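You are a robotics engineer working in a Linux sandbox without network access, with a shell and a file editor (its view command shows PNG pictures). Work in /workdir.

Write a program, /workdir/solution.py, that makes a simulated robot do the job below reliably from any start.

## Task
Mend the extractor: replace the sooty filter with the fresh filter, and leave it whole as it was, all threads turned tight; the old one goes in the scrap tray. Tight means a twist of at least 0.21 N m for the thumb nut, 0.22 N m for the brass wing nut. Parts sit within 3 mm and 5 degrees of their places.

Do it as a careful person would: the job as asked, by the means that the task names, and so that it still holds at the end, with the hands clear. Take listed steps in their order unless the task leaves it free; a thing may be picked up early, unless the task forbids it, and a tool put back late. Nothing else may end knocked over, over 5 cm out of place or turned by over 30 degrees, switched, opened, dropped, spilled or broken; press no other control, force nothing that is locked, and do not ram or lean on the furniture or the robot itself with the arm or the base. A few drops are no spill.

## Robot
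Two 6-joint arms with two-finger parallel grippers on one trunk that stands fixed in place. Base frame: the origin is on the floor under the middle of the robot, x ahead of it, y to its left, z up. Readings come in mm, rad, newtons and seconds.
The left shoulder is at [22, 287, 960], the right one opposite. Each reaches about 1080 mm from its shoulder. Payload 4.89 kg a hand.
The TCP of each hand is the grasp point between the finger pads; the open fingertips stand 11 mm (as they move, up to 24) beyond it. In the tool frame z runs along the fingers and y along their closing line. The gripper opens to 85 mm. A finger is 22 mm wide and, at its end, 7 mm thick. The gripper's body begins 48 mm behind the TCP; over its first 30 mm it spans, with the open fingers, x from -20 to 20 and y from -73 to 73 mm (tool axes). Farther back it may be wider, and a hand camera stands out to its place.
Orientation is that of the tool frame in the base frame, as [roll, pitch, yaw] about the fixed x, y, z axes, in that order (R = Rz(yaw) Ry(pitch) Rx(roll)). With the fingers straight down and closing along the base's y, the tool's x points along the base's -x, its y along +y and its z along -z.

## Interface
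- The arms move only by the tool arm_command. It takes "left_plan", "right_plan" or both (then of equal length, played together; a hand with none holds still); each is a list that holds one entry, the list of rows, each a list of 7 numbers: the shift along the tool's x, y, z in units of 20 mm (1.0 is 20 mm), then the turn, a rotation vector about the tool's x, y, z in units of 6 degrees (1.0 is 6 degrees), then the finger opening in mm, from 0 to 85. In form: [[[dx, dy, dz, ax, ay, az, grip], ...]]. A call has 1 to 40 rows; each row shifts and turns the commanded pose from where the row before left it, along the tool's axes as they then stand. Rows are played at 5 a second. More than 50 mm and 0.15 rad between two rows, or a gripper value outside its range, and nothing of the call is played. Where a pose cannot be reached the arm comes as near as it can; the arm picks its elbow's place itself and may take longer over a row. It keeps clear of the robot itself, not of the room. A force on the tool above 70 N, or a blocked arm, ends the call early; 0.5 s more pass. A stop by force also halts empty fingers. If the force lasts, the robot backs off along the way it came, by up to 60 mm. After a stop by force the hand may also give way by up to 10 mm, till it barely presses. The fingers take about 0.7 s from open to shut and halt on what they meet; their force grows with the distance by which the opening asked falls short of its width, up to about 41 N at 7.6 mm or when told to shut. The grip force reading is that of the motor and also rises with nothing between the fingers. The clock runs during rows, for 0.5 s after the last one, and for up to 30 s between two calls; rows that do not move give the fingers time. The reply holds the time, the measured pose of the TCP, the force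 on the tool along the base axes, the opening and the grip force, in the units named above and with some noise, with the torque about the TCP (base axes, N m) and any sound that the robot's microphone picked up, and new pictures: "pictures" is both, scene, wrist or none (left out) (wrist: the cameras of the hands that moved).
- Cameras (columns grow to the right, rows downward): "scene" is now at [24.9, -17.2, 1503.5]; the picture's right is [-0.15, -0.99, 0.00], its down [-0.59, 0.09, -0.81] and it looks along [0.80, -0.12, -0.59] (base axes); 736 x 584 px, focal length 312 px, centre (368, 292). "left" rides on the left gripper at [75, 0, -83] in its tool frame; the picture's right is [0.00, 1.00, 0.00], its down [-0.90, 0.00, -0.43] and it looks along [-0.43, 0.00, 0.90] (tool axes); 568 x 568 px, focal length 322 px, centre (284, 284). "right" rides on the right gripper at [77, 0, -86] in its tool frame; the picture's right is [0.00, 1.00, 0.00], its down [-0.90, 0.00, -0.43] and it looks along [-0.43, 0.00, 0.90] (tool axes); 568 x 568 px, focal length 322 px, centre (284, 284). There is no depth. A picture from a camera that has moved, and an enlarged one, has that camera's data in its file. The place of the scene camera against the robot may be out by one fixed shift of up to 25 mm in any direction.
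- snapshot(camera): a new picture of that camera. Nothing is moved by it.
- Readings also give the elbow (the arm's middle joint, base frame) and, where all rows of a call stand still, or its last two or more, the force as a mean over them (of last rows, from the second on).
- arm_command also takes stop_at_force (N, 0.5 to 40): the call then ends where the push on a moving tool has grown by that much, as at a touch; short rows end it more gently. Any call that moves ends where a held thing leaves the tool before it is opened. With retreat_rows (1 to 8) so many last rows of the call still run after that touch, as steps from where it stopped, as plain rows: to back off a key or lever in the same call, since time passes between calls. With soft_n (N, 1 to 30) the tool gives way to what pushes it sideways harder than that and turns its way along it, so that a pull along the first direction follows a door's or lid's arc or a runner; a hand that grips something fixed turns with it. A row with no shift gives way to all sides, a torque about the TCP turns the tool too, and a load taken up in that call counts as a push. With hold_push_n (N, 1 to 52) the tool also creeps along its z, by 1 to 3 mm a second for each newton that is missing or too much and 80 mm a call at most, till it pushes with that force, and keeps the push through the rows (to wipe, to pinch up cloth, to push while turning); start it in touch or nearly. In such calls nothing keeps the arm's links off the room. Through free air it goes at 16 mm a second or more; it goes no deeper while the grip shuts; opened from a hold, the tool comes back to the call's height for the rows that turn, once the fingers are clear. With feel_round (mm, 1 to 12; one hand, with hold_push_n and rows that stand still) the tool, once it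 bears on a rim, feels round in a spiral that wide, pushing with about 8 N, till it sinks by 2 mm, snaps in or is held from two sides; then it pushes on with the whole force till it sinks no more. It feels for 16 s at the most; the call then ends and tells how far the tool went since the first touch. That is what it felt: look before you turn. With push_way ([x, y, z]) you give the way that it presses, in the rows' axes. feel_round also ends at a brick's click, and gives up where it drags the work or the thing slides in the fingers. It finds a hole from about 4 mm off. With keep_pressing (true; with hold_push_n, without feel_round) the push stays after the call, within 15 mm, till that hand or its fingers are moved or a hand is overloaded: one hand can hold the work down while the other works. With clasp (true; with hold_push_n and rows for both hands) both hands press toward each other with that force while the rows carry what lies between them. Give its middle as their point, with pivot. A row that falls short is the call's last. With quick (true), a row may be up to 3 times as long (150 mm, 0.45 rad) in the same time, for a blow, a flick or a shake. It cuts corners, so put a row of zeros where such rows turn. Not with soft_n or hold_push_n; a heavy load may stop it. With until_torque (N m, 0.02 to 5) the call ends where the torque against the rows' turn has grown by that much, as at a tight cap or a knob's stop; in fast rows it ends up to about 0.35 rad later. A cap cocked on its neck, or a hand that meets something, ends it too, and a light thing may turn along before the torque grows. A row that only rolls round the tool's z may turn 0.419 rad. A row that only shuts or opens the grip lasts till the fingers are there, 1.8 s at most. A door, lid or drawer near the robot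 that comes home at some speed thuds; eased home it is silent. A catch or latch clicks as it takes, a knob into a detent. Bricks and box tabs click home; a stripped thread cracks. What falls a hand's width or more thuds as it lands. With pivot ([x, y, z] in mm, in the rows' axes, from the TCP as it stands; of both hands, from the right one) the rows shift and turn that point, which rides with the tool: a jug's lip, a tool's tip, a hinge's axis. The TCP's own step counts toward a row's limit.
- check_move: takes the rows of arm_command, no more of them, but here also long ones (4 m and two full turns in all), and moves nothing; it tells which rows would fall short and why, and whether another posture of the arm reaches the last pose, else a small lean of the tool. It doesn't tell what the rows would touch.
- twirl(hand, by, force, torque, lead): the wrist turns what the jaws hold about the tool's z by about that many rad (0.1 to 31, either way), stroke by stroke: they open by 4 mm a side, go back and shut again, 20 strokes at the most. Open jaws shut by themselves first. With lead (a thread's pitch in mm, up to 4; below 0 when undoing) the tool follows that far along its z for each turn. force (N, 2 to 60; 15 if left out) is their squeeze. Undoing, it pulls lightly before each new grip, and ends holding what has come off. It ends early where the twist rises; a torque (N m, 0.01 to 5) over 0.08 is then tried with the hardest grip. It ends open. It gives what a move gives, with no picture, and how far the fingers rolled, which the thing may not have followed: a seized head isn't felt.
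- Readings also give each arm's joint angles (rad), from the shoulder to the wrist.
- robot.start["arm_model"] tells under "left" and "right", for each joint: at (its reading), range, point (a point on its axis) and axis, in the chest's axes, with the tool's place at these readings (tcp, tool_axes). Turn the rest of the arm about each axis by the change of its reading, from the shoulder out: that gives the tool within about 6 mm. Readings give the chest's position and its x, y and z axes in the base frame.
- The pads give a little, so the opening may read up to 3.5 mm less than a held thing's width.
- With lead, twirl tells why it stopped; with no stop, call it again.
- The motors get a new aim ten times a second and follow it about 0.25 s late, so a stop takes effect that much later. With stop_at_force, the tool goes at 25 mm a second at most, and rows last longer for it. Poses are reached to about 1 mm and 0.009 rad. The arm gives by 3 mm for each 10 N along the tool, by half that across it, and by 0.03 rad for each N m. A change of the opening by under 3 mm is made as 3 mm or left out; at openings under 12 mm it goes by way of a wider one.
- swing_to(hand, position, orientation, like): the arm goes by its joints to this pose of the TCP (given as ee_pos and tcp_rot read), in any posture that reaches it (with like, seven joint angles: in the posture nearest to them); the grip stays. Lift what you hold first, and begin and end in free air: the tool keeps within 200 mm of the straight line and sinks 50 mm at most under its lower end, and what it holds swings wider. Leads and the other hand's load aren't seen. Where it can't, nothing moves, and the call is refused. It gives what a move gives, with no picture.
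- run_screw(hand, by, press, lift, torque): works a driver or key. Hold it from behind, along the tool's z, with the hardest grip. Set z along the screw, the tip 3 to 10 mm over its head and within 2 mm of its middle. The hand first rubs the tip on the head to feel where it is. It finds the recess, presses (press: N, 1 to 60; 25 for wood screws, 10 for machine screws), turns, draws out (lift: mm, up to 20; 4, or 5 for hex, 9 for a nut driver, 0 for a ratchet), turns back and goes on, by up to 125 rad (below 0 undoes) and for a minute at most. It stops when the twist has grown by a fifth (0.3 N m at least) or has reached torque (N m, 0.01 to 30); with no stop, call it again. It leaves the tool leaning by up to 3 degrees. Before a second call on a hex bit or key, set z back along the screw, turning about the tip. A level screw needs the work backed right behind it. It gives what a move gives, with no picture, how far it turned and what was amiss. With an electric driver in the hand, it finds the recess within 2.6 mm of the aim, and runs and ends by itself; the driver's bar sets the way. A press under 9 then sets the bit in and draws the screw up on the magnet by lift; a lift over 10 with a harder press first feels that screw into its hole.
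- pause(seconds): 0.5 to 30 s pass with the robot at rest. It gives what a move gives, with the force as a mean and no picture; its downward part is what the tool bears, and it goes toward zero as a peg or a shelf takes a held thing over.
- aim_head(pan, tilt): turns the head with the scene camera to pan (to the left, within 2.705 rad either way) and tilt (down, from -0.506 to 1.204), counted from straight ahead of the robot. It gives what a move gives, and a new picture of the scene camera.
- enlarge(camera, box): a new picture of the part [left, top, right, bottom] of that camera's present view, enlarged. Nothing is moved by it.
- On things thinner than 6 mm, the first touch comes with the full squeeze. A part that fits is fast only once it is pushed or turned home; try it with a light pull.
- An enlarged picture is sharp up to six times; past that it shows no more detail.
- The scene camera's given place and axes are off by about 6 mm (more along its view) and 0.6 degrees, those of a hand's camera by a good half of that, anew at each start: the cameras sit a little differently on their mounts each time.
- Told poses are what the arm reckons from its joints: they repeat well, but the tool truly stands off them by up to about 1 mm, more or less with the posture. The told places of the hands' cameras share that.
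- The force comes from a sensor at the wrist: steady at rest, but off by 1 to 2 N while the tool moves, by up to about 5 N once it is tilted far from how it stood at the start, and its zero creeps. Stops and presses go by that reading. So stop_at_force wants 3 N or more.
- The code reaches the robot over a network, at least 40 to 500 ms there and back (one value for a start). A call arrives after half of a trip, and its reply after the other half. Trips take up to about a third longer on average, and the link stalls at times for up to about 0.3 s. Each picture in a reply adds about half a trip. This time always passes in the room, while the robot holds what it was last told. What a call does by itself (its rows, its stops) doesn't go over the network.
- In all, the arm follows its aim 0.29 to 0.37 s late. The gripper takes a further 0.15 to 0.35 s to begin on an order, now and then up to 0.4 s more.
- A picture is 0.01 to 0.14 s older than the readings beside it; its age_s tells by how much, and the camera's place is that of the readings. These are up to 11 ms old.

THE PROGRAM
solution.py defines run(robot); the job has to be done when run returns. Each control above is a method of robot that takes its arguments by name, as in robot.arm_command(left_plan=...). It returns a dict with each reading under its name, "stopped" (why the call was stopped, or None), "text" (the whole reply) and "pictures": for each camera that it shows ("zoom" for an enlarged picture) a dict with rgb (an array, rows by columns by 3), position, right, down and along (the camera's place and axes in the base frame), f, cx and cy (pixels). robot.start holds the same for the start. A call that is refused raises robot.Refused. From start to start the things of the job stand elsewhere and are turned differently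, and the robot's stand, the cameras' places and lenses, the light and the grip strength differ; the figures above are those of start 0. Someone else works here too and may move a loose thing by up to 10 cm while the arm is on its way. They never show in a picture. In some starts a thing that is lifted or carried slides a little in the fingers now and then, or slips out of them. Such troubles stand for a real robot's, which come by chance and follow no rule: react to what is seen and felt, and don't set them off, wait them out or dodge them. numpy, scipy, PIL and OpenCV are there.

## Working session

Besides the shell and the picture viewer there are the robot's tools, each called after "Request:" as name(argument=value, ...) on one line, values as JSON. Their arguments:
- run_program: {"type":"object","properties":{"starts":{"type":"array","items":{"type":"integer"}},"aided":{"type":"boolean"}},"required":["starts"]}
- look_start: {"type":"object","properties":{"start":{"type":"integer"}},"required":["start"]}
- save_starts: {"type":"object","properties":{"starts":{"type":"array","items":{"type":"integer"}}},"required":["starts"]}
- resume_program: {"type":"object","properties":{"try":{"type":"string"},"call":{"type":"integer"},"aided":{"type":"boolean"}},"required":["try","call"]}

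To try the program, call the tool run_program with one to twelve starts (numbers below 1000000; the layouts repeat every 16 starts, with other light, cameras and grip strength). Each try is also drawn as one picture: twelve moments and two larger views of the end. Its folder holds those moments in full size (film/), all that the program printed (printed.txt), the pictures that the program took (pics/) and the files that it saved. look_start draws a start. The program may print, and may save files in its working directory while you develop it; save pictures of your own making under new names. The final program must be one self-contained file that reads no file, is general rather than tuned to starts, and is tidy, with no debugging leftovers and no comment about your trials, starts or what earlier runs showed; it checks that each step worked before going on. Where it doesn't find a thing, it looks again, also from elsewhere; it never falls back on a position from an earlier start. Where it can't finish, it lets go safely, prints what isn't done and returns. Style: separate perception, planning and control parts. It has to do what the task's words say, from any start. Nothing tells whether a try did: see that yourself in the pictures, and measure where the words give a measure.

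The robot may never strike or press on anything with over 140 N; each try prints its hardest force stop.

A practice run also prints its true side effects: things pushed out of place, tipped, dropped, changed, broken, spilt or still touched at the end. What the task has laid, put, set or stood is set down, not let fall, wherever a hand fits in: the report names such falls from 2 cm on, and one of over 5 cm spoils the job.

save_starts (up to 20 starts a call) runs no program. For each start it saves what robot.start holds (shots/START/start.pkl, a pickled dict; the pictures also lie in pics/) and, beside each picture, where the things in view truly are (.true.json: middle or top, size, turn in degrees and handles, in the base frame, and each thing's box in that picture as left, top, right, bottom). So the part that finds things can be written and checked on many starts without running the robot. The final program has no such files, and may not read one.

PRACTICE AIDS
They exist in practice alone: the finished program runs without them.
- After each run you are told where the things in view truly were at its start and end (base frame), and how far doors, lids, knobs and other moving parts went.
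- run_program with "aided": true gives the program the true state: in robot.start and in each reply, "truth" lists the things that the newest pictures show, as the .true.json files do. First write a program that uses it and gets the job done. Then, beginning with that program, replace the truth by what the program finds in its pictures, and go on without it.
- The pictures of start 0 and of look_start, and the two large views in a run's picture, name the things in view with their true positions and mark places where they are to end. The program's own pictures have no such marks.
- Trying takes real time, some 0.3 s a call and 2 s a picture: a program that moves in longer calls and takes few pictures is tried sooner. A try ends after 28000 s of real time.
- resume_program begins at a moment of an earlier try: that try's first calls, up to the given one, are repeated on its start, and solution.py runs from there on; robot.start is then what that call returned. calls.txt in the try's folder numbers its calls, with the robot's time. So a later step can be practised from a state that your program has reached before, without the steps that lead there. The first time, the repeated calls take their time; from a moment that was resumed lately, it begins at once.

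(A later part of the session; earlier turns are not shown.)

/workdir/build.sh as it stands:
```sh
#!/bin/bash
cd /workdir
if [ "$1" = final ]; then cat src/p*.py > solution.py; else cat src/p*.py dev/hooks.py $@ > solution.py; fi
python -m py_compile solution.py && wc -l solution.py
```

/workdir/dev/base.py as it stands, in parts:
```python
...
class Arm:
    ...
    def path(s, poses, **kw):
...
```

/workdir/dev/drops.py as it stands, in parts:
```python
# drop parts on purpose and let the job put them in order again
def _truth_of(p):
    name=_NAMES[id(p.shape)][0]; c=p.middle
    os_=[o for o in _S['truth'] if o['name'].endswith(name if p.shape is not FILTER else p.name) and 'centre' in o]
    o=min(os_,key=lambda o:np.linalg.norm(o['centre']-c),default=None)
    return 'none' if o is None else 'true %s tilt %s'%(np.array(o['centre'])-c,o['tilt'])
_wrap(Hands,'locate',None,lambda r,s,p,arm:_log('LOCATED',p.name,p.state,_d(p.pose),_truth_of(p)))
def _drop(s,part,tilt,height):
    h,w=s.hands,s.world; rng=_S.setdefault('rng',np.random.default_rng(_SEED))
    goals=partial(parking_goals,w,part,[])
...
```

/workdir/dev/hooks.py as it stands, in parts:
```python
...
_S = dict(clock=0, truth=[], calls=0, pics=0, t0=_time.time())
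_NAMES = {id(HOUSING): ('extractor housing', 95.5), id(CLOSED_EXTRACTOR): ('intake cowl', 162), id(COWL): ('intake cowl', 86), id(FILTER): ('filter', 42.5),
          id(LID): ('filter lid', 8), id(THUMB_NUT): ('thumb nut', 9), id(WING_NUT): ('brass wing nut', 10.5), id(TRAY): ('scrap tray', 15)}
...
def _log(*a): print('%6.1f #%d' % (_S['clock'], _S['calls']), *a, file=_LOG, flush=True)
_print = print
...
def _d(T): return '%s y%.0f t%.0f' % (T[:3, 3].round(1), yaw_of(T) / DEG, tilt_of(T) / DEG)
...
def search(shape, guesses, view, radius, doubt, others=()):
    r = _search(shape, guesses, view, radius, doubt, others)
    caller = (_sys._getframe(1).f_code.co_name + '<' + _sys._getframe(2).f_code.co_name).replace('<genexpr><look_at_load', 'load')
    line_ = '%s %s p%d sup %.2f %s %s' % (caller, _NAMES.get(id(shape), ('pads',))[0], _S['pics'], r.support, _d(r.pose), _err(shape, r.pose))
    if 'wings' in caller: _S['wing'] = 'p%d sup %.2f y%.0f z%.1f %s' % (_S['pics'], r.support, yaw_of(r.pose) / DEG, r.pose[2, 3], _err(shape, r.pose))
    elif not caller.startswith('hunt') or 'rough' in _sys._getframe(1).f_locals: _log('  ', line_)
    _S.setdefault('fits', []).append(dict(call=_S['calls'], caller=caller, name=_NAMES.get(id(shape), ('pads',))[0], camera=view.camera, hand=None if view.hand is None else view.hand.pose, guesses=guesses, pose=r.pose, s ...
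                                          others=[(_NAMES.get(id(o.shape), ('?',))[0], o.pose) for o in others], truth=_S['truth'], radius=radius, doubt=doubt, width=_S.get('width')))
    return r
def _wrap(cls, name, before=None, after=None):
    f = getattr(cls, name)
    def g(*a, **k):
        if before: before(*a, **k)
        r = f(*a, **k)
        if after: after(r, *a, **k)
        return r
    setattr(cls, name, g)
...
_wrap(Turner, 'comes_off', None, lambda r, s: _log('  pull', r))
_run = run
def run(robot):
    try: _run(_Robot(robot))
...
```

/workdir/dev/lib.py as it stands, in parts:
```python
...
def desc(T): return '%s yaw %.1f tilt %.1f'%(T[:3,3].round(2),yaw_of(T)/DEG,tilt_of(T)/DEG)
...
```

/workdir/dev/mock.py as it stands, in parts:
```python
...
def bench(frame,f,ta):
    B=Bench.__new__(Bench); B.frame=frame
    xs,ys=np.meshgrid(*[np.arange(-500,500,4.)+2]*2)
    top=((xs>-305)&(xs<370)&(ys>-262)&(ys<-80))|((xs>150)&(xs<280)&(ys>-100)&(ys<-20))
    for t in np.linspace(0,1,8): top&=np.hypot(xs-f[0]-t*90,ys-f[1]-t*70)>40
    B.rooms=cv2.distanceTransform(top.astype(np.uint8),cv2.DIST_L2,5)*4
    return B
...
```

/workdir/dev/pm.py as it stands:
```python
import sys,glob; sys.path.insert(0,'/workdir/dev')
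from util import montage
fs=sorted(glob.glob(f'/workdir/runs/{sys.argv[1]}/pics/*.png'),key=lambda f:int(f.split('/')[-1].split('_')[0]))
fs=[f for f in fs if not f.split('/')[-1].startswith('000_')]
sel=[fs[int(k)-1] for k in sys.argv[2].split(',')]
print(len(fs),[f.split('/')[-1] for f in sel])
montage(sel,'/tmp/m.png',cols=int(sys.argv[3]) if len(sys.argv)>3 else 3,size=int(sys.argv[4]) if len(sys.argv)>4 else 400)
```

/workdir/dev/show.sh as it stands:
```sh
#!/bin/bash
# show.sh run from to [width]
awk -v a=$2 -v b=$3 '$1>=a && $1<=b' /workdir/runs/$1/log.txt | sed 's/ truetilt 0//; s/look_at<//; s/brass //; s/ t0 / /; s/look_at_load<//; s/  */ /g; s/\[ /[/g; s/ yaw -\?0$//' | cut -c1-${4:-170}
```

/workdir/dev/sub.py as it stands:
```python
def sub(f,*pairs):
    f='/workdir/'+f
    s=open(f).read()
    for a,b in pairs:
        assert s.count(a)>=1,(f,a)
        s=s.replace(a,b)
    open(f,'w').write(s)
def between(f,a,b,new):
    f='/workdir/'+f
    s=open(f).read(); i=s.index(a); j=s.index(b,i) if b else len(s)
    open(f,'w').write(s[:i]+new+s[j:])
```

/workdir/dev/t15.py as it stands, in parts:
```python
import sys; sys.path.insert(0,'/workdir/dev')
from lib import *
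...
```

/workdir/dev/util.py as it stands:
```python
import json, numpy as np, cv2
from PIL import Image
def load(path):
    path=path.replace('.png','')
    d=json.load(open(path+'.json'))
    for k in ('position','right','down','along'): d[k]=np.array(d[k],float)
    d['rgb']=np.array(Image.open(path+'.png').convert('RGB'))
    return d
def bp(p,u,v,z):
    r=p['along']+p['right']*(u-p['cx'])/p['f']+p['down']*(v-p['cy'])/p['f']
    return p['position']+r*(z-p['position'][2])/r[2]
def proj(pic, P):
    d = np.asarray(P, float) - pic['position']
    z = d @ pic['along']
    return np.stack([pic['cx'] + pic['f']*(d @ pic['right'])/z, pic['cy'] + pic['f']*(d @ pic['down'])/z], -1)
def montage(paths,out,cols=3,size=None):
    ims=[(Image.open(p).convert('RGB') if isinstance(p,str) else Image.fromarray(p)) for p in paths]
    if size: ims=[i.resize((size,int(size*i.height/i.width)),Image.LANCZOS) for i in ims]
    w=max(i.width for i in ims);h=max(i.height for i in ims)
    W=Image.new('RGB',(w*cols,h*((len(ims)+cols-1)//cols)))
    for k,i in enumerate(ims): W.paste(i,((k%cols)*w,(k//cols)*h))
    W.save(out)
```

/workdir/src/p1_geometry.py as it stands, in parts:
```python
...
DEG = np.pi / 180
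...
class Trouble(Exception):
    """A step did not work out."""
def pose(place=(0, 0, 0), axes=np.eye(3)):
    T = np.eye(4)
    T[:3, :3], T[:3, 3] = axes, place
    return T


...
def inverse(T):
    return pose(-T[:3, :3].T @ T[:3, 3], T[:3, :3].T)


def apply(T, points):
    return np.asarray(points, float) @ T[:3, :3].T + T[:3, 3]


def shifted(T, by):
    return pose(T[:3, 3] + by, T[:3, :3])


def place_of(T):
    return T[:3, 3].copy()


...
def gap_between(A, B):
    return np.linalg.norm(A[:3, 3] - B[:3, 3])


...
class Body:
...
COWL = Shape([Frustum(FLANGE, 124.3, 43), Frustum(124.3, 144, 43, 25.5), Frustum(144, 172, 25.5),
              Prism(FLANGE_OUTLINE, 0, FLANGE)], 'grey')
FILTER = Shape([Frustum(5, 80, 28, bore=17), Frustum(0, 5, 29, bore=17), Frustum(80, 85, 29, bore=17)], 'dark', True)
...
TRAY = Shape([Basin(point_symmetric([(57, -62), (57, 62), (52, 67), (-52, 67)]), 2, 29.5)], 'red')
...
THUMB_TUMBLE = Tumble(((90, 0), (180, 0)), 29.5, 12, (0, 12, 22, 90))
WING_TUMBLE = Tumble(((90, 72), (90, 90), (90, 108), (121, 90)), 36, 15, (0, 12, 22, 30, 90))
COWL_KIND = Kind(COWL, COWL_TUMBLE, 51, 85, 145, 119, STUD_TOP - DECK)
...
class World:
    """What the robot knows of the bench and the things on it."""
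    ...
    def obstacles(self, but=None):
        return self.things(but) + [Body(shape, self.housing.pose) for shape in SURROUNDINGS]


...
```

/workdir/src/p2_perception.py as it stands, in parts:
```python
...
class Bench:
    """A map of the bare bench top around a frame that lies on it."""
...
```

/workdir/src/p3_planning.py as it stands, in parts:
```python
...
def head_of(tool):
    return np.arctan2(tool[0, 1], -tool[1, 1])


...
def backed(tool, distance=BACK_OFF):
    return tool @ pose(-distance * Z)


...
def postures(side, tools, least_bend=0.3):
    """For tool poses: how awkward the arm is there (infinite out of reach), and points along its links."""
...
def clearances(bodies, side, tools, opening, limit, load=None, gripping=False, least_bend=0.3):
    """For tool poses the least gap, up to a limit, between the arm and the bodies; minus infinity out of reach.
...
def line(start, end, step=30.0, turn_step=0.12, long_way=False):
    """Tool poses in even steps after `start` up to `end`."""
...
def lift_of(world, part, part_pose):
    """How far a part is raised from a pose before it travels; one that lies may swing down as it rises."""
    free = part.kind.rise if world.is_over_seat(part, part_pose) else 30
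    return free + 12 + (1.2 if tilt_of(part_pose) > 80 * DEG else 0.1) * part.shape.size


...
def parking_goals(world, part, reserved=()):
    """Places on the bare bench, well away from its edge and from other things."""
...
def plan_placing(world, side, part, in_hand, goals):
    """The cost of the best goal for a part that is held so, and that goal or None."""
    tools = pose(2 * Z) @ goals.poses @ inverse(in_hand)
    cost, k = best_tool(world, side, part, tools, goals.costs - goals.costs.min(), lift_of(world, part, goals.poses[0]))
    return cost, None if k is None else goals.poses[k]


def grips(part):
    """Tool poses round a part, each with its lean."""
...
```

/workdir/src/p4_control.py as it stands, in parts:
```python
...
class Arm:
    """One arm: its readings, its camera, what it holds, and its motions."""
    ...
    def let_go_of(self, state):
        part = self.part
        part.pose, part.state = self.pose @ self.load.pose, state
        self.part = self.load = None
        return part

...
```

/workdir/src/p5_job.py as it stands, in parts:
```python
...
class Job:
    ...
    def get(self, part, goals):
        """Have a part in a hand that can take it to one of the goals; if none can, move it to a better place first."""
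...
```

```bash
cd /workdir; dev/show.sh 038_start1 1122.6 5000 130 | grep -v "load \|approach\|confirm" | head -50; ls runs/038_start1/film
```

```text
1133.3 #131 travel left [350. 450. 1260.] h180 l-0 off 1.3
1139.6 #132 travel right [691.8 -244.9 979.1] h150 l8 off 1.8
1153.9 #140 travel right [556.7 -48.9 1040.3] h135 l8 off 1.1
1155.6 #141 !! heard: thud, thud, thud
1155.6 #141 DROPPED thumb nut 0 110 [558.9 -52. 1010.6] y-180 t0
1158.8 #145 <genexpr><best_of thumb nut p40 sup 0.51 [758. -87.4 900.9] y-0 no truth
1158.8 #145 <genexpr><best_of thumb nut p40 sup 0.89 [743.8 -102.8 916.3] y68 t93 no truth
1158.8 #145 <genexpr><best_of thumb nut p40 sup 0.64 [755.5 -85.8 919. ] y-173 t177 no truth
1158.8 #145 LOCATED thumb nut fallen [743.8 -102.8 916.3] y68 t93 none
1158.8 #145 === park thumb nut real 582
1158.8 #145 >>> Trying again: no hand could take the thumb nut straight to its place.
1168.7 #147 >>> Trying again: no hand could take the thumb nut straight to its place.
1172.1 #149 >>> Trying again: no hand could take the thumb nut straight to its place.
1175.5 #151 >>> Trying again: no hand could take the thumb nut straight to its place.
1178.8 #153 >>> Trying again: no hand could take the thumb nut straight to its place.
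1182.2 #155 >>> Trying again: no hand could take the thumb nut straight to its place.
1185.3 #157 >>> Trying again: no hand could take the thumb nut straight to its place.
1187.7 #159 FAILED park thumb nut no hand could take the thumb nut straight to its place
1187.7 #159 === drop lid
1187.7 #159 FAILED drop lid no hand could take the lid straight to its place
1187.7 #159 === park lid real 590
1187.7 #159 RESULT lid loose [828.1 -235. 900.2] y-75 none
1187.7 #159 === drop right wing nut
1187.7 #159 FAILED drop right wing nut no hand could take the right wing nut straight to its place
1187.7 #159 === park right wing nut real 590
1187.7 #159 RESULT right wing nut loose [746.1 -328.6 900.2] y16 none
1187.7 #159 === drop lid
1187.7 #159 FAILED drop lid no hand could take the lid straight to its place
1187.7 #159 === park lid real 591
1187.7 #159 RESULT lid loose [828.1 -235. 900.2] y-75 none
1187.7 #159 === drop thumb nut
1187.7 #159 skipped
1187.7 #159 === park thumb nut real 591
1187.7 #159 >>> Trying again: no hand could take the thumb nut straight to its place.
1192.8 #161 >>> Trying again: no hand could take the thumb nut straight to its place.
1195.2 #163 >>> Trying again: no hand could take the thumb nut straight to its place.
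1197.6 #165 >>> Trying again: no hand could take the thumb nut straight to its place.
1200.0 #167 >>> Trying again: no hand could take the thumb nut straight to its place.
1202.4 #169 >>> Trying again: no hand could take the thumb nut straight to its place.
1204.8 #171 >>> Trying again: no hand could take the thumb nut straight to its place.
1207.1 #173 FAILED park thumb nut no hand could take the thumb nut straight to its place
1207.1 #173 >>> The filter is replaced and the extractor is closed.
1211.7 #174 travel right [350. -450. 1260.] h180 l-0 off 1.2
00_0s.png
01_42s.png
02_87s.png
03_140s.png
04_198s.png
05_282s.png
06_391s.png
07_546s.png
08_768s.png
09_900s.png
10_1056s.png
11_1212s.png
```

```bash
cd /workdir; cat > /tmp/e.py <<'EOF'
import sys; sys.path.insert(0,'/workdir/dev')
from sub import *
sub('src/p1_geometry.py',('(121, 90)','(123, 90)'))
sub('dev/hooks.py',
("""    elif not caller.startswith('hunt') or""","""    elif 'best_of' in caller: _S.setdefault('rests', []).append('%.2f' % r.support)
    elif not caller.startswith('hunt') or"""),
("""_run = run
""","""def _truth_of(p):
    name = _NAMES[id(p.shape)][0]; c = p.middle
    os_ = [o for o in _S['truth'] if o['name'].endswith(name if p.shape is not FILTER else p.name) and 'centre' in o]
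    o = min(os_, key=lambda o: np.linalg.norm(o['centre'] - c), default=None)
    return 'none' if o is None else 'true %s tilt %s' % (np.array(o['centre']) - c, o['tilt'])
_wrap(Hands, 'locate', None, lambda r, s, p, arm: _log('LOCATED', p.name, p.state, 'p%d' % _S['pics'], _d(p.pose), 'ab', apply(inverse(s.world.housing.pose), p.middle).round(), _truth_of(p), *_S.pop('rests', [])))
_run = run
"""))
EOF
python /tmp/e.py
sed -i '/^def _truth_of/,/^_wrap(Hands,.locate/d' dev/drops.py
cat > dev/inject.py <<'EOF'

# let held parts fall on purpose, somewhere on their way
_RNG = np.random.default_rng()
_take = Arm.take
def _take2(s, part, T):
    _take(s, part, T)
    key = (part.name, _S.get('step'))
    s.fall = None
    if key not in _S.setdefault('fell', set()) and _RNG.random() < _CHANCE.get(part.name.split()[-2 if 'nut' in part.name else -1], 0):
        _S['fell'].add(key); s.fall = _RNG.uniform(5, 110) if _RNG.random() < 0.4 else _RNG.uniform(110, 600)
Arm.take = _take2
_play = Arm.play
def _play2(s, poses, opening=None, **o):
    if s.part and getattr(s, 'fall', None) is not None:
        last = s.aim
        for k, T in enumerate(poses):
            s.fall -= gap_between(last, T); last = T
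            if s.fall <= 0 or o.get('stop_at_force') == 4 and _RNG.random() < 0.2:
                s.fall = None
                r = _play(s, poses[:k + 1], opening, **o)
                if r: return r
                part = s.let_go_of('lost'); w = s.last_opening
                _play(s, [s.aim] * 2, min(85, round(s.width) + 12)); s.last_opening = w
                _log('DROPPED', part.name, _d(part.pose), 'ab', apply(inverse(_S['world'].housing.pose), place_of(part.pose)).round())
                raise Trouble('dropped ' + part.name)
    return _play(s, poses, opening, **o)
Arm.play = _play2
_wrap(Job, 'insist', lambda s, step, p: _S.update(step=step.__name__, world=s.world))
print = lambda *a, **k: _print(*a, **k) if 'file' in k or str(a[0])[:3] in ('END', 'CRA', 'Sto') else _log('>>>', *a)
EOF
echo "_CHANCE=dict(wing=0.6,cowl=0.5,thumb=0.3,lid=0.6,filter=0.5)" > /tmp/c.py; ./build.sh /tmp/c.py dev/inject.py
```

```text
1900 solution.py
```

Request:
run_program(starts=[16,18,21,22,25,26], aided=true)

```text
start 16: the program ran to its end; ended at 1829 s after 795 calls; force stops 0; side effects: fume old was dropped, not set down; fume new was dropped, not set down; fume cowl was dropped, not set down; picture: runs/039_start16/film.png
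truly, at the start (base frame, mm): fresh filter middle [609.0, -179.0, 942.0], turned 86.0 degrees; intake cowl middle [698.0, -38.0, 1062.0], turned -45.0 degrees; brass wing nut middle [639.0, 21.0, 990.0], turned -45.0 degrees; brass wing nut middle [757.0, -96.0, 990.0], turned -45.0 degrees; fume scrap top [546.0, 114.0, 904.0], turned -45.0 degrees; scrap tray middle [546.0, 114.0, 915.0], turned -45.0 degrees; leaflet middle [764.0, 240.0, 1020.0], turned -47.0 degrees; extractor housing middle [698.0, -38.0, 995.0], turned -45.0 degrees
truly, at the end (base frame, mm): fresh filter middle [698.0, -39.0, 1018.0], turned 89.0 degrees; intake cowl middle [697.0, -37.0, 1062.0], turned 135.0 degrees; brass wing nut middle [639.0, 21.0, 990.0], turned -32.0 degrees; brass wing nut middle [756.0, -97.0, 990.0], turned -37.0 degrees; sooty filter middle [544.0, 115.0, 946.0], turned -24.0 degrees; fume scrap top [546.0, 114.0, 904.0], turned -45.0 degrees
truly, parts that move: left workbench drawer slides from 0 (shut) to 415 (open) mm: 0 at the start, 0 to 0 on the way, 0 at the end
END real 1208 pics 177

start 18: the program ran to its end; ended at 924 s after 401 calls; force stops 0; side effects: none; picture: runs/039_start18/film.png
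truly, at the start (base frame, mm): fresh filter middle [526.0, -155.0, 942.0], turned 43.0 degrees; intake cowl middle [627.0, 33.0, 1062.0], turned -45.0 degrees; brass wing nut middle [569.0, 92.0, 990.0], turned -45.0 degrees; brass wing nut middle [686.0, -25.0, 990.0], turned -45.0 degrees; fume scrap top [475.0, 185.0, 904.0], turned -45.0 degrees; extractor housing middle [627.0, 33.0, 995.0], turned -45.0 degrees; scrap tray middle [475.0, 185.0, 915.0], turned -45.0 degrees
truly, at the end (base frame, mm): fresh filter middle [627.0, 33.0, 1018.0], turned 57.0 degrees; filter lid middle [642.0, -53.0, 984.0], turned -80.0 degrees; intake cowl middle [371.0, 34.0, 986.0], turned -45.0 degrees; thumb nut middle [710.0, -165.0, 909.0], turned 14.0 degrees; brass wing nut middle [610.0, -226.0, 910.0], turned 30.0 degrees; brass wing nut middle [758.0, -246.0, 910.0], turned -153.0 degrees; sooty filter middle [475.0, 184.0, 946.0], turned -30.0 degrees; fume scrap top [475.0, 185.0, 904.0], turned -45.0 degrees
truly, parts that move: left workbench drawer slides from 0 (shut) to 415 (open) mm: 0 at the start, 0 to 0 on the way, 0 at the end
Stopped: no hand could take the lid straight to its place. Not done: fit the lid, tighten the thumb nut, fit the cowl, tighten the left wing nut, tighten the right wing nut.
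END real 567 pics 101

start 21: the program ran to its end; ended at 997 s after 395 calls; force stops 0; side effects: fume old was dropped, not set down; fume new was dropped, not set down; fume cowl was dropped, not set down; picture: runs/039_start21/film.png
truly, at the start (base frame, mm): fresh filter middle [539.0, -130.0, 942.0], turned -59.0 degrees; intake cowl middle [698.0, -38.0, 1062.0], turned -45.0 degrees; brass wing nut middle [639.0, 21.0, 990.0], turned -45.0 degrees; brass wing nut middle [757.0, -96.0, 990.0], turned -45.0 degrees; fume scrap top [571.0, 92.0, 904.0], turned 137.0 degrees
truly, at the end (base frame, mm): fresh filter middle [582.0, -103.0, 942.0], turned -67.0 degrees; filter lid middle [797.0, -304.0, 908.0], turned -102.0 degrees; intake cowl middle [701.0, -231.0, 986.0], turned -12.0 degrees; thumb nut middle [770.0, -360.0, 909.0], turned 6.0 degrees; brass wing nut middle [441.0, -9.0, 910.0], turned -14.0 degrees; brass wing nut middle [593.0, -250.0, 910.0], turned 106.0 degrees; sooty filter middle [572.0, 93.0, 946.0], turned -23.0 degrees; fume scrap top [571.0, 92.0, 904.0], turned 137.0 degrees
truly, parts that move: left workbench drawer slides from 0 (shut) to 415 (open) mm: 0 at the start, 0 to 0 on the way, 0 at the end
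Stopped: no hand could take the fresh filter straight to its place. Not done: fit the fresh filter, fit the lid, tighten the thumb nut, fit the cowl, tighten the left wing nut, tighten the right wing nut.
END real 613 pics 98

start 22: the program ran to its end; ended at 787 s after 304 calls; force stops 0; side effects: fume nut on the floor; picture: runs/039_start22/film.png
truly, at the start (base frame, mm): fresh filter middle [641.0, -198.0, 942.0], turned -143.0 degrees; intake cowl middle [698.0, -38.0, 1062.0], turned -45.0 degrees; brass wing nut middle [639.0, 21.0, 990.0], turned -45.0 degrees; brass wing nut middle [757.0, -96.0, 990.0], turned -45.0 degrees; fume scrap top [546.0, 114.0, 904.0], turned -45.0 degrees; scrap tray middle [546.0, 114.0, 915.0], turned -45.0 degrees
truly, at the end (base frame, mm): fresh filter middle [641.0, -198.0, 942.0], turned -143.0 degrees; filter lid middle [698.0, -38.0, 1069.0], turned -45.0 degrees; intake cowl middle [429.0, -21.0, 986.0], turned -44.0 degrees; thumb nut middle [687.0, -413.0, 15.0], turned 2.0 degrees; brass wing nut middle [571.0, -107.0, 910.0], turned -15.0 degrees; brass wing nut middle [712.0, -354.0, 908.0], turned 155.0 degrees; sooty filter middle [698.0, -38.0, 1018.0], turned -45.0 degrees; fume scrap top [546.0, 114.0, 904.0], turned -45.0 degrees
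truly, parts that move: left workbench drawer slides from 0 (shut) to 415 (open) mm: 0 at the start, 0 to 0 on the way, 0 at the end
Stopped: no hand could take the thumb nut straight to its place. Not done: park the thumb nut, park the lid, scrap the sooty filter, fit the fresh filter, fit the lid, tighten the thumb nut, fit the cowl, tighten the left wing nut, tighten the right wing nut.
END real 473 pics 72

start 25: the program ran to its end; ended at 536 s after 216 calls; force stops 0; side effects: none; picture: runs/039_start25/film.png
truly, at the start (base frame, mm): fresh filter middle [763.0, -89.0, 942.0], turned 179.0 degrees; intake cowl middle [627.0, 33.0, 1062.0], turned -45.0 degrees; brass wing nut middle [569.0, 92.0, 990.0], turned -45.0 degrees; brass wing nut middle [686.0, -26.0, 990.0], turned -45.0 degrees; fume scrap top [475.0, 185.0, 904.0], turned -45.0 degrees; scrap tray middle [475.0, 185.0, 915.0], turned -45.0 degrees; extractor housing middle [627.0, 33.0, 995.0], turned -45.0 degrees
truly, at the end (base frame, mm): fresh filter middle [763.0, -89.0, 942.0], turned 179.0 degrees; intake cowl middle [627.0, 33.0, 1062.0], turned -45.0 degrees; brass wing nut middle [303.0, 95.0, 908.0], turned -175.0 degrees; brass wing nut middle [614.0, -180.0, 910.0], turned -165.0 degrees; fume scrap top [475.0, 185.0, 904.0], turned -45.0 degrees
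truly, parts that move: left workbench drawer slides from 0 (shut) to 415 (open) mm: 0 at the start, 0 to 0 on the way, 0 at the end
Stopped: no hand could take the left wing nut straight to its place. Not done: park the left wing nut, park the cowl, park the thumb nut, park the lid, scrap the sooty filter, fit the fresh filter, fit the lid, tighten the thumb nut, fit the cowl, tighten the left wing nut, tighten the right wing nut.
END real 327 pics 61

start 26: the program ran to its end; ended at 531 s after 237 calls; force stops 0; side effects: fume cowl is still touched; picture: runs/039_start26/film.png
truly, at the start (base frame, mm): fresh filter middle [574.0, -89.0, 942.0], turned 145.0 degrees; intake cowl middle [663.0, -2.0, 1062.0], turned -45.0 degrees; brass wing nut middle [604.0, 56.0, 990.0], turned -45.0 degrees; brass wing nut middle [721.0, -61.0, 990.0], turned -45.0 degrees; fume scrap top [511.0, 150.0, 904.0], turned -45.0 degrees; scrap tray middle [511.0, 150.0, 915.0], turned -45.0 degrees; leaflet middle [737.0, 283.0, 1020.0], turned -45.0 degrees; extractor housing middle [663.0, -2.0, 995.0], turned -45.0 degrees
truly, at the end (base frame, mm): fresh filter middle [574.0, -89.0, 942.0], turned 145.0 degrees; filter lid middle [662.0, -3.0, 1069.0], turned -45.0 degrees; intake cowl middle [661.0, -2.0, 1206.0], turned -45.0 degrees; thumb nut middle [662.0, -2.0, 1086.0], turned -45.0 degrees; brass wing nut middle [352.0, 28.0, 910.0], turned -15.0 degrees; brass wing nut middle [437.0, 0.0, 910.0], turned -135.0 degrees; sooty filter middle [662.0, -3.0, 1018.0], turned -45.0 degrees; fume scrap top [511.0, 150.0, 904.0], turned -45.0 degrees; extractor housing middle [662.0, -2.0, 995.0], turned -45.0 degrees; leaflet middle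 [737.0, 283.0, 1020.0], turned -45.0 degrees; scrap tray middle [511.0, 150.0, 915.0], turned -45.0 degrees
truly, parts that move: left workbench drawer slides from 0 (shut) to 415 (open) mm: 0 at the start, 0 to 0 on the way, 0 at the end
Stopped: the right hand has no clear way. Not done: park the cowl, park the thumb nut, park the lid, scrap the sooty filter, fit the fresh filter, fit the lid, tighten the thumb nut, fit the cowl, tighten the left wing nut, tighten the right wing nut.
END real 357 pics 72
```

```bash
cd /workdir; for s in 16 18 21 22 25 26; do echo "--- $s"; dev/show.sh 039_start$s 0 5000 175 | grep "DROPPED\|LOCATED\|>>>" | grep -v "dropped\|is tight" | awk '{k=$0; sub(/^ *[0-9.]+ #[0-9]+ /,"",k); if(k!=p)print; p=k}' | cut -c1-175; done
```

```text
--- 16
 524.9 #221 DROPPED cowl [737.7 -328.3 1066.2] y-135 ab [233. -177. 165.]
 528.7 #225 LOCATED cowl loose p65 [736.8 -327.9 900.8] y47 ab [232. -177. 86.] true [1.2 -1.1 -0.8] tilt 0 0.65 0.30 0.30 0.34
 788.5 #308 DROPPED sooty filter [659.5 -10.1 1134.6] y-45 ab [-47. -7. 234.]
 792.5 #312 LOCATED sooty filter fallen p77 [657. -13. 976.7] y0 ab [-47. -11. 118.] true [2. -2. -1.2] tilt 0 0.83 0.28
 854.3 #342 DROPPED fresh filter [657.3 -61.6 1135.1] y-45 ab [-12. -45. 234.]
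 858.2 #346 LOCATED fresh filter fallen p87 [656.2 -62.7 976.3] y0 ab [-12. -47. 118.] true [0.8 0.7 -0.8] tilt 0 0.82 0.32
 928.5 #382 DROPPED lid [697.6 -37.9 1088. ] y-45 ab [0. 0. 187.]
 932.4 #385 LOCATED lid fallen p98 [698.3 -38.3 1060.7] y-45 t1 ab [1. 1. 168.] true [-0.3 -0.7 0.3] tilt 0
1261.4 #532 DROPPED left wing nut [428.8 5.1 910.5] y-15 ab [-219. -159. 10.]
1265.2 #536 LOCATED left wing nut loose p120 [428.5 3.3 899.8] y-5 ab [-218. -161. 10.] true [0.5 -0.3 -0.3] tilt 0 0.81 0.30 0.35 0.33 0.29
1823.6 #794 >>> The filter is replaced and the extractor is closed.
--- 18
 236.0 #108 DROPPED right wing nut [724.4 -178.7 970.8] y-165 ab [220. -81. 70.]
 239.4 #112 LOCATED right wing nut loose p37 [757.9 -245.4 899.3] y27 ab [290. -104. 9.] true [0.1 -0.6 0.2] tilt 0 0.77 0.29 0.32 0.35 0.37
 451.5 #198 DROPPED left wing nut [609.8 -225.6 990.1] y15 t1 ab [172. -195. 89.]
 454.9 #202 LOCATED left wing nut loose p60 [610.6 -225.8 900.6] y30 ab [172. -194. 10.] true [-0.6 -0.2 -1.1] tilt 0 0.79 0.26 0.25 0.27 0.33
 481.5 #211 DROPPED cowl [626.8 32.5 1032.1] y-45 ab [1. 0. 131.]
 485.2 #214 LOCATED cowl fallen p63 [627.5 32.1 977.9] y-45 ab [2. 0. 163.] true [0. 0.6 -1.9] tilt 0
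 716.0 #297 DROPPED lid [642.1 -51.5 1146. ] y-53 t1 ab [72. -49. 245.]
 719.5 #301 LOCATED lid fallen p75 [640.5 -51.4 973.3] y0 ab [70. -50. 81.] true [1.5 -0.6 2.7] tilt 0 0.68 0.46
 805.0 #345 DROPPED fresh filter [514.4 -143.2 997.3] y-45 ab [46. -204. 97.]
 808.5 #349 LOCATED fresh filter loose p88 [514.5 -143.7 902.2] y-0 ab [46. -204. 44.] true [-0.5 0.7 -2.7] tilt 0 0.83 0.22
 876.6 #380 DROPPED lid [642.4 -52.1 1147. ] y-23 ab [71. -49. 246.]
 884.0 #388 LOCATED lid fallen p101 [629.8 41. 976.8] y0 ab [-4. 8. 84.] none 0.00 0.00 0.00 0.00 0.81 0.57
 884.0 #388 >>> Trying again: no hand could take the lid straight to its place.
--- 21
 267.8 #120 DROPPED right wing nut [465.2 -29.4 1050. ] y-121 ab [-170. -158. 150.]
 271.7 #124 LOCATED right wing nut fallen p40 [449. -18.1 912.8] y-161 t124 ab [-197. -157. 7.] true [1. -1. 0.1] tilt 123 0.27 0.30 0.28 0.28 0.78
 321.1 #142 LOCATED right wing nut loose p46 [594.1 -249.7 900.2] y-73 ab [77. -225. 11.] true [-1.1 -0.3 -0.7] tilt 0 0.79 0.45 0.33 0.47 0.30
 321.1 #142 >>> Trying again: no hand could take the right wing nut straight to its place.
 595.3 #247 DROPPED cowl [699.7 -230.7 1121.5] y-13 ab [139. -137. 222.]
 599.4 #251 LOCATED cowl loose p73 [698.5 -230.3 900. ] y-11 ab [137. -138. 86.] true [2.5 -0.7 0. ] tilt 0 0.78 0.36 0.37 0.35
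 815.4 #317 DROPPED lid [709.5 -125.1 1144.5] y-51 ab [72. -55. 245.]
 819.4 #321 LOCATED lid fallen p81 [707.5 -124. 973.9] y0 ab [69. -55. 82.] true [0.5 -1. 2.1] tilt 0 0.70 0.43
 873.5 #346 DROPPED sooty filter [698.2 -37.7 1083.9] y-44 ab [2. -0. 184.]
 877.4 #349 LOCATED sooty filter fallen p88 [697. -36.8 978. ] y-44 t1 ab [1. -1. 121.] true [1.3 -0.8 -2.5] tilt 0
 933.6 #378 DROPPED fresh filter [582.3 -104.5 1141.5] y-44 ab [-34. -129. 242.]
 937.6 #382 LOCATED fresh filter loose p98 [569.9 97.5 901.3] y0 ab [-184. 6. 44.] true [12.1 -200.5 -1.8] tilt 0 0.65 0.28
 937.6 #382 >>> Trying again: no hand could take the fresh filter straight to its place.
--- 22
 561.6 #233 DROPPED cowl [429.8 -22.3 954.7] y-45 ab [-201. -180. 55.]
 565.8 #237 LOCATED cowl loose p68 [429.2 -21. 900.8] y-42 ab [-202. -179. 87.] true [-0.2 -0. -0.8] tilt 0 0.59 0.38 0.39 0.37
 755.0 #287 DROPPED thumb nut [720.6 -243.2 1146.1] y-155 t1 ab [161. -131. 246.]
 758.6 #291 LOCATED thumb nut fallen p72 [902.8 -352.9 915. ] y71 t90 ab [364. -72. 15.] none 0.26 0.61 0.24
 758.6 #291 >>> Trying again: no hand could take the thumb nut straight to its place.
--- 25
 496.9 #199 DROPPED left wing nut [359.8 103.1 998.3] y-15 ab [-240. -140. 98.]
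 501.0 #203 LOCATED left wing nut fallen p61 [301.6 105.5 908.2] y27 t91 ab [-275. -186. 8.] true [0.4 -0. 0.1] tilt 90 0.35 0.50 0.58 0.80 0.40
 501.0 #203 >>> Trying again: no hand could take the left wing nut straight to its place.
--- 26
 507.2 #226 DROPPED cowl [661.5 -3.1 996.8] y-45 ab [1. -4. 97.]
 510.9 #229 LOCATED cowl fallen p70 [661.9 -0.6 978.4] y-44 ab [0. -2. 165.] true [-0.1 -0.9 -2.4] tilt 0
 531.1 #237 >>> Trying again: the right hand has no clear way.
```

```bash
cd /workdir; dev/show.sh 039_start26 495 535 150; ls runs/039_start2[56]/state*; dev/show.sh 039_start18 876 884 150; python dev/pm.py 039_start18 97,98,99,100,101,75 3 400; cat >> dev/lib.py <<'EOF'
def restore(run,call):
    S=pickle.load(open(f'/workdir/runs/{run}/state_{call}.pkl','rb'))
    w=World(S['housing']); w.tray=Body(TRAY,S['tray']); w.bench=Bench.__new__(Bench); w.bench.rooms=S['rooms']; w.bench.frame=S['frame']
    for p,v in zip(w.parts,S['parts']): p.pose,p.state,p.raised,p.twist=v
    return w,S
def tl(T): return '%s h%.0f l%.0f'%(T[:3,3].round(),head_of(T)/DEG%360,np.degrees(np.arcsin(-T[2,0])))
EOF
```

```text
 495.2 #218 travel right [640.1 -6.2 1190.7] h195 l22 off 0.7
 495.2 #219 confirm intake cowl p68 sup 0.75 [662.7 -1.3 977.5] y-45 ERR [0.7 0.7 1.5]
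 499.7 #222 approach intake cowl p69 sup 0.76 [662.8 -1.5 977.4] y-45 ERR [0.8 0.5 1.4]
 507.2 #226 DROPPED cowl [661.5 -3.1 996.8] y-45 ab [1. -4. 97.]
 507.2 #226 >>> Trying again: dropped cowl.
 510.9 #229 look_at_seat<locate intake cowl p70 sup 0.79 [661.9 -0.6 978.4] y-44 ERR [0.1 0.9 2.4]
 510.9 #229 LOCATED cowl fallen p70 [661.9 -0.6 978.4] y-44 ab [0. -2. 165.] true [-0.1 -0.9 -2.4] tilt 0
 515.3 #230 travel right [639.2 -8.4 1193.3] h196 l22 off 0.3
 515.3 #231 confirm intake cowl p71 sup 0.80 [662.1 -0.8 978.2] y-44 ERR [0.3 0.7 2.2]
 520.1 #234 approach intake cowl p72 sup 0.79 [662.3 -1. 977.6] y-44 ERR [0.5 0.5 1.6]
 531.1 #237 >>> Trying again: the right hand has no clear way.
 531.1 #237 >>> Trying again: the right hand has no clear way.
 531.1 #237 >>> Trying again: the right hand has no clear way.
 531.1 #237 >>> Trying again: the right hand has no clear way.
 531.1 #237 >>> Trying again: the right hand has no clear way.
 531.1 #237 >>> Trying again: the right hand has no clear way.
runs/039_start25/state_113.pkl
runs/039_start25/state_199.pkl
runs/039_start25/state_203.pkl
runs/039_start25/state_205.pkl
runs/039_start25/state_207.pkl
runs/039_start25/state_209.pkl
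runs/039_start25/state_211.pkl
runs/039_start25/state_213.pkl
runs/039_start25/state_22.pkl
runs/039_start26/state_124.pkl
runs/039_start26/state_216.pkl
runs/039_start26/state_226.pkl
runs/039_start26/state_237.pkl
runs/039_start26/state_25.pkl
 876.6 #380 !! heard: thud
 876.6 #380 DROPPED lid [642.4 -52.1 1147. ] y-23 ab [71. -49. 246.]
 876.6 #380 >>> Trying again: dropped lid.
 884.0 #386 travel right [607.5 -72.3 1174.3] h210 l-0 off 0.4
 884.0 #388 LOCATED lid fallen p101 [629.8 41. 976.8] y0 ab [-4. 8. 84.] none 0.00 0.00 0.00 0.00 0.81 0.57
 884.0 #388 >>> Trying again: no hand could take the lid straight to its place.
101 ['432_zoom.png', '433_zoom.png', '434_zoom.png', '436_zoom.png', '437_zoom.png', '346_zoom.png']
```

View /tmp/m.png

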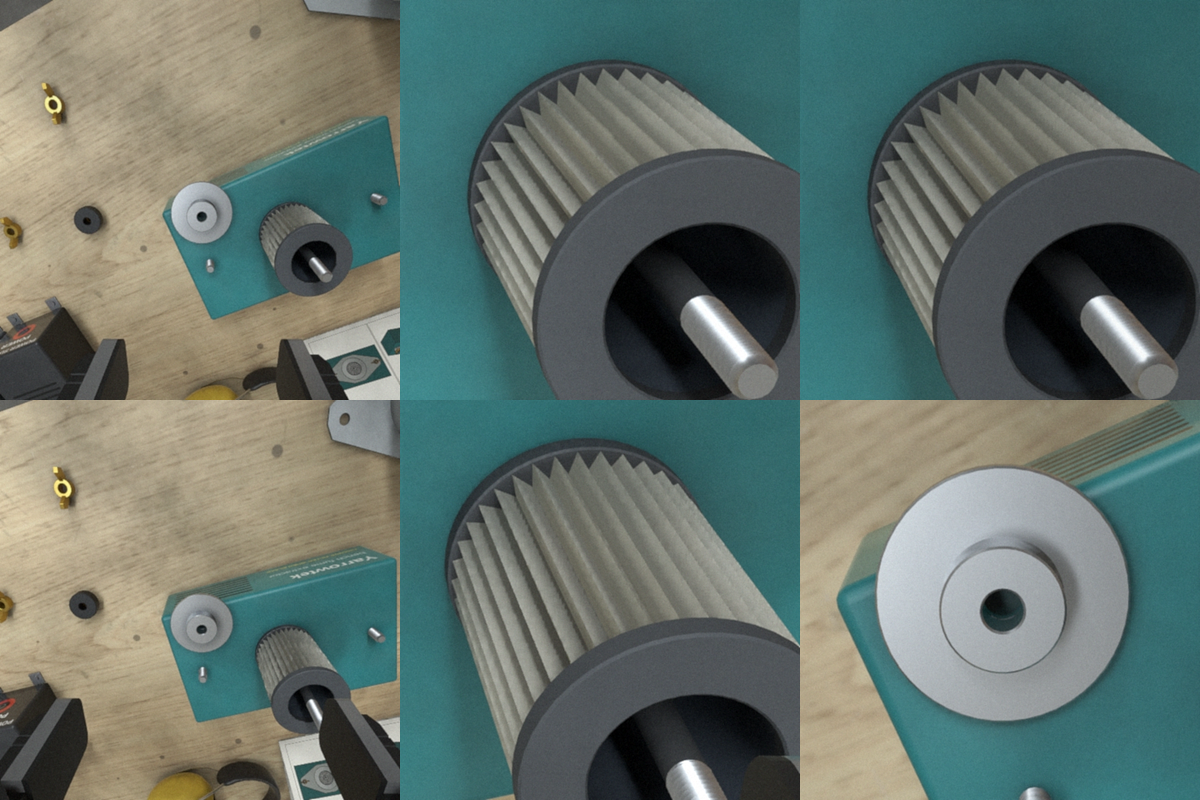

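```bash
cd /workdir/dev; cat > /tmp/t.py <<'EOF'
import sys; sys.path.insert(0,'/workdir/dev')
from lib import *
w,S=restore('039_start26',237)
P,_,_,name,load,_,_=S['arms']['right']; load=Body(COWL,load)
print(tl(P), S['arms']['left'][0][:3,3])
c,goal=plan_placing(w,'right',w.cowl,load.pose,parking_goals(w,w.cowl))
print(c,desc(goal),apply(inverse(w.housing.pose),place_of(goal)))
end=pose(lift_of(w,w.cowl,goal)*Z)@goal@inverse(load.pose); print(tl(end))
print(clearances(w.obstacles(),'right',np.array([P,end]),51,22,load,least_bend=.12))
for h in (0,40,80):
  e=shifted(end,(P[2,3]-end[2,3]+h)*Z); s=shifted(P,h*Z)
  print(h,clearances(w.obstacles(),'right',np.array(line(s,e,40)),51,22,load,least_bend=.12), clearances(w.obstacles(),'right',np.array(line(e,end,40)),51,22,load,least_bend=.12))
w,S=restore('039_start25',203)
n=w.wing_nuts[1]; g=parking_goals(w,n)
for T,l in grips(n):
  for side in ('left',):
    st=[postures(side,X_[None])[0][0] for X_ in (T,backed(T),shifted(T,65*Z))]
    if np.isfinite(st).all(): print(side,tl(T),np.round(st,1),clearances(w.obstacles(n),side,T[None],60,12,gripping=True),clearances(w.obstacles(n),side,T[None],36,12,gripping=True),clearances([n],side,T[None],60,4,gripping=True),plan_placing(w,side,n,inverse(T)@n.pose,g)[0])
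print(desc(n.pose),n.pose[:3,2])
EOF
OMP_NUM_THREADS=1 python /tmp/t.py
```

```text
[ 657.   -4. 1290.] h196 l22 [ 350.9  449.6 1260. ]
0.3388956759615562 [ 748.89 -254.17  899.88] yaw 0.2 tilt 0.0 [ 240. -120.    0.]
[ 746. -259. 1123.] h240 l22
[ 22.   -18.43]
0 [22. 22. 22. 22. 22. 22. 22.] [ 22.    22.    11.87 -18.43 -18.43]
40 [22. 22. 22. 22. 22. 22. 22.] [ 22.    22.    22.    14.07 -18.43 -18.43]
80 [ 22.  22.  22.  22.  22.  22. -inf] [ 22.    22.    22.    22.    15.63 -18.43 -18.43]
left [303.  91. 924.] h276 l-0 [0.7 0.7 0.7] [12.] [2.85] [4.] 0.9160906171288304
left [303.  89. 925.] h276 l8 [0.7 0.7 0.7] [12.] [2.85] [4.] 0.7158531447802358
left [303.  87. 926.] h276 l15 [0.7 0.7 0.7] [12.] [2.85] [4.] 0.5937725743135749
left [304.  85. 926.] h276 l22 [0.7 0.7 0.7] [12.] [2.85] [4.] 0.47593637515813236
left [304.  84. 926.] h276 l30 [0.8 0.8 0.8] [12.] [2.85] [4.] 0.17343345708917038
left [303.  95. 926.] h276 l-20 [0.6 0.6 0.6] [12.] [2.85] [4.] inf
left [302.  98. 926.] h276 l-30 [0.6 0.6 0.6] [12.] [2.85] [4.] inf
left [303.  91. 924.] h96 l-0 [0.3 0.3 0.3] [12.] [2.85] [4.] inf
left [303.  93. 925.] h96 l8 [0.3 0.3 0.3] [12.] [2.85] [4.] inf
left [303.  94. 926.] h96 l15 [0.3 0.3 0.3] [12.] [2.85] [4.] inf
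left [303.  96. 926.] h96 l22 [0.3 0.3 0.3] [12.] [2.85] [4.] inf
left [302.  98. 926.] h96 l30 [0.3 0.4 0.3] [12.] [2.85] [4.] inf
left [304.  86. 926.] h96 l-20 [0.2 0.2 0.2] [12.] [2.85] [4.] 0.6508526883292384
left [304.  84. 926.] h96 l-30 [0.2 0.2 0.2] [12.] [2.85] [4.] 0.4824854044108122
left [304.  81. 925.] h96 l-42 [0.1 0.1 0.1] [12.] [2.85] [4.] 0.3535950053524324
left [304.  79. 923.] h96 l-55 [0.1 0.1 0.1] [12.] [2.85] [4.] 0.0512930360220828
left [304.  78. 921.] h96 l-63 [0.1 0.1 0.1] [7.6] [2.85] [4.] 0.05195680173068416
[301.55 105.47 908.16] yaw 27.0 tilt 91.4 [ 0.1  -0.99 -0.02]
```

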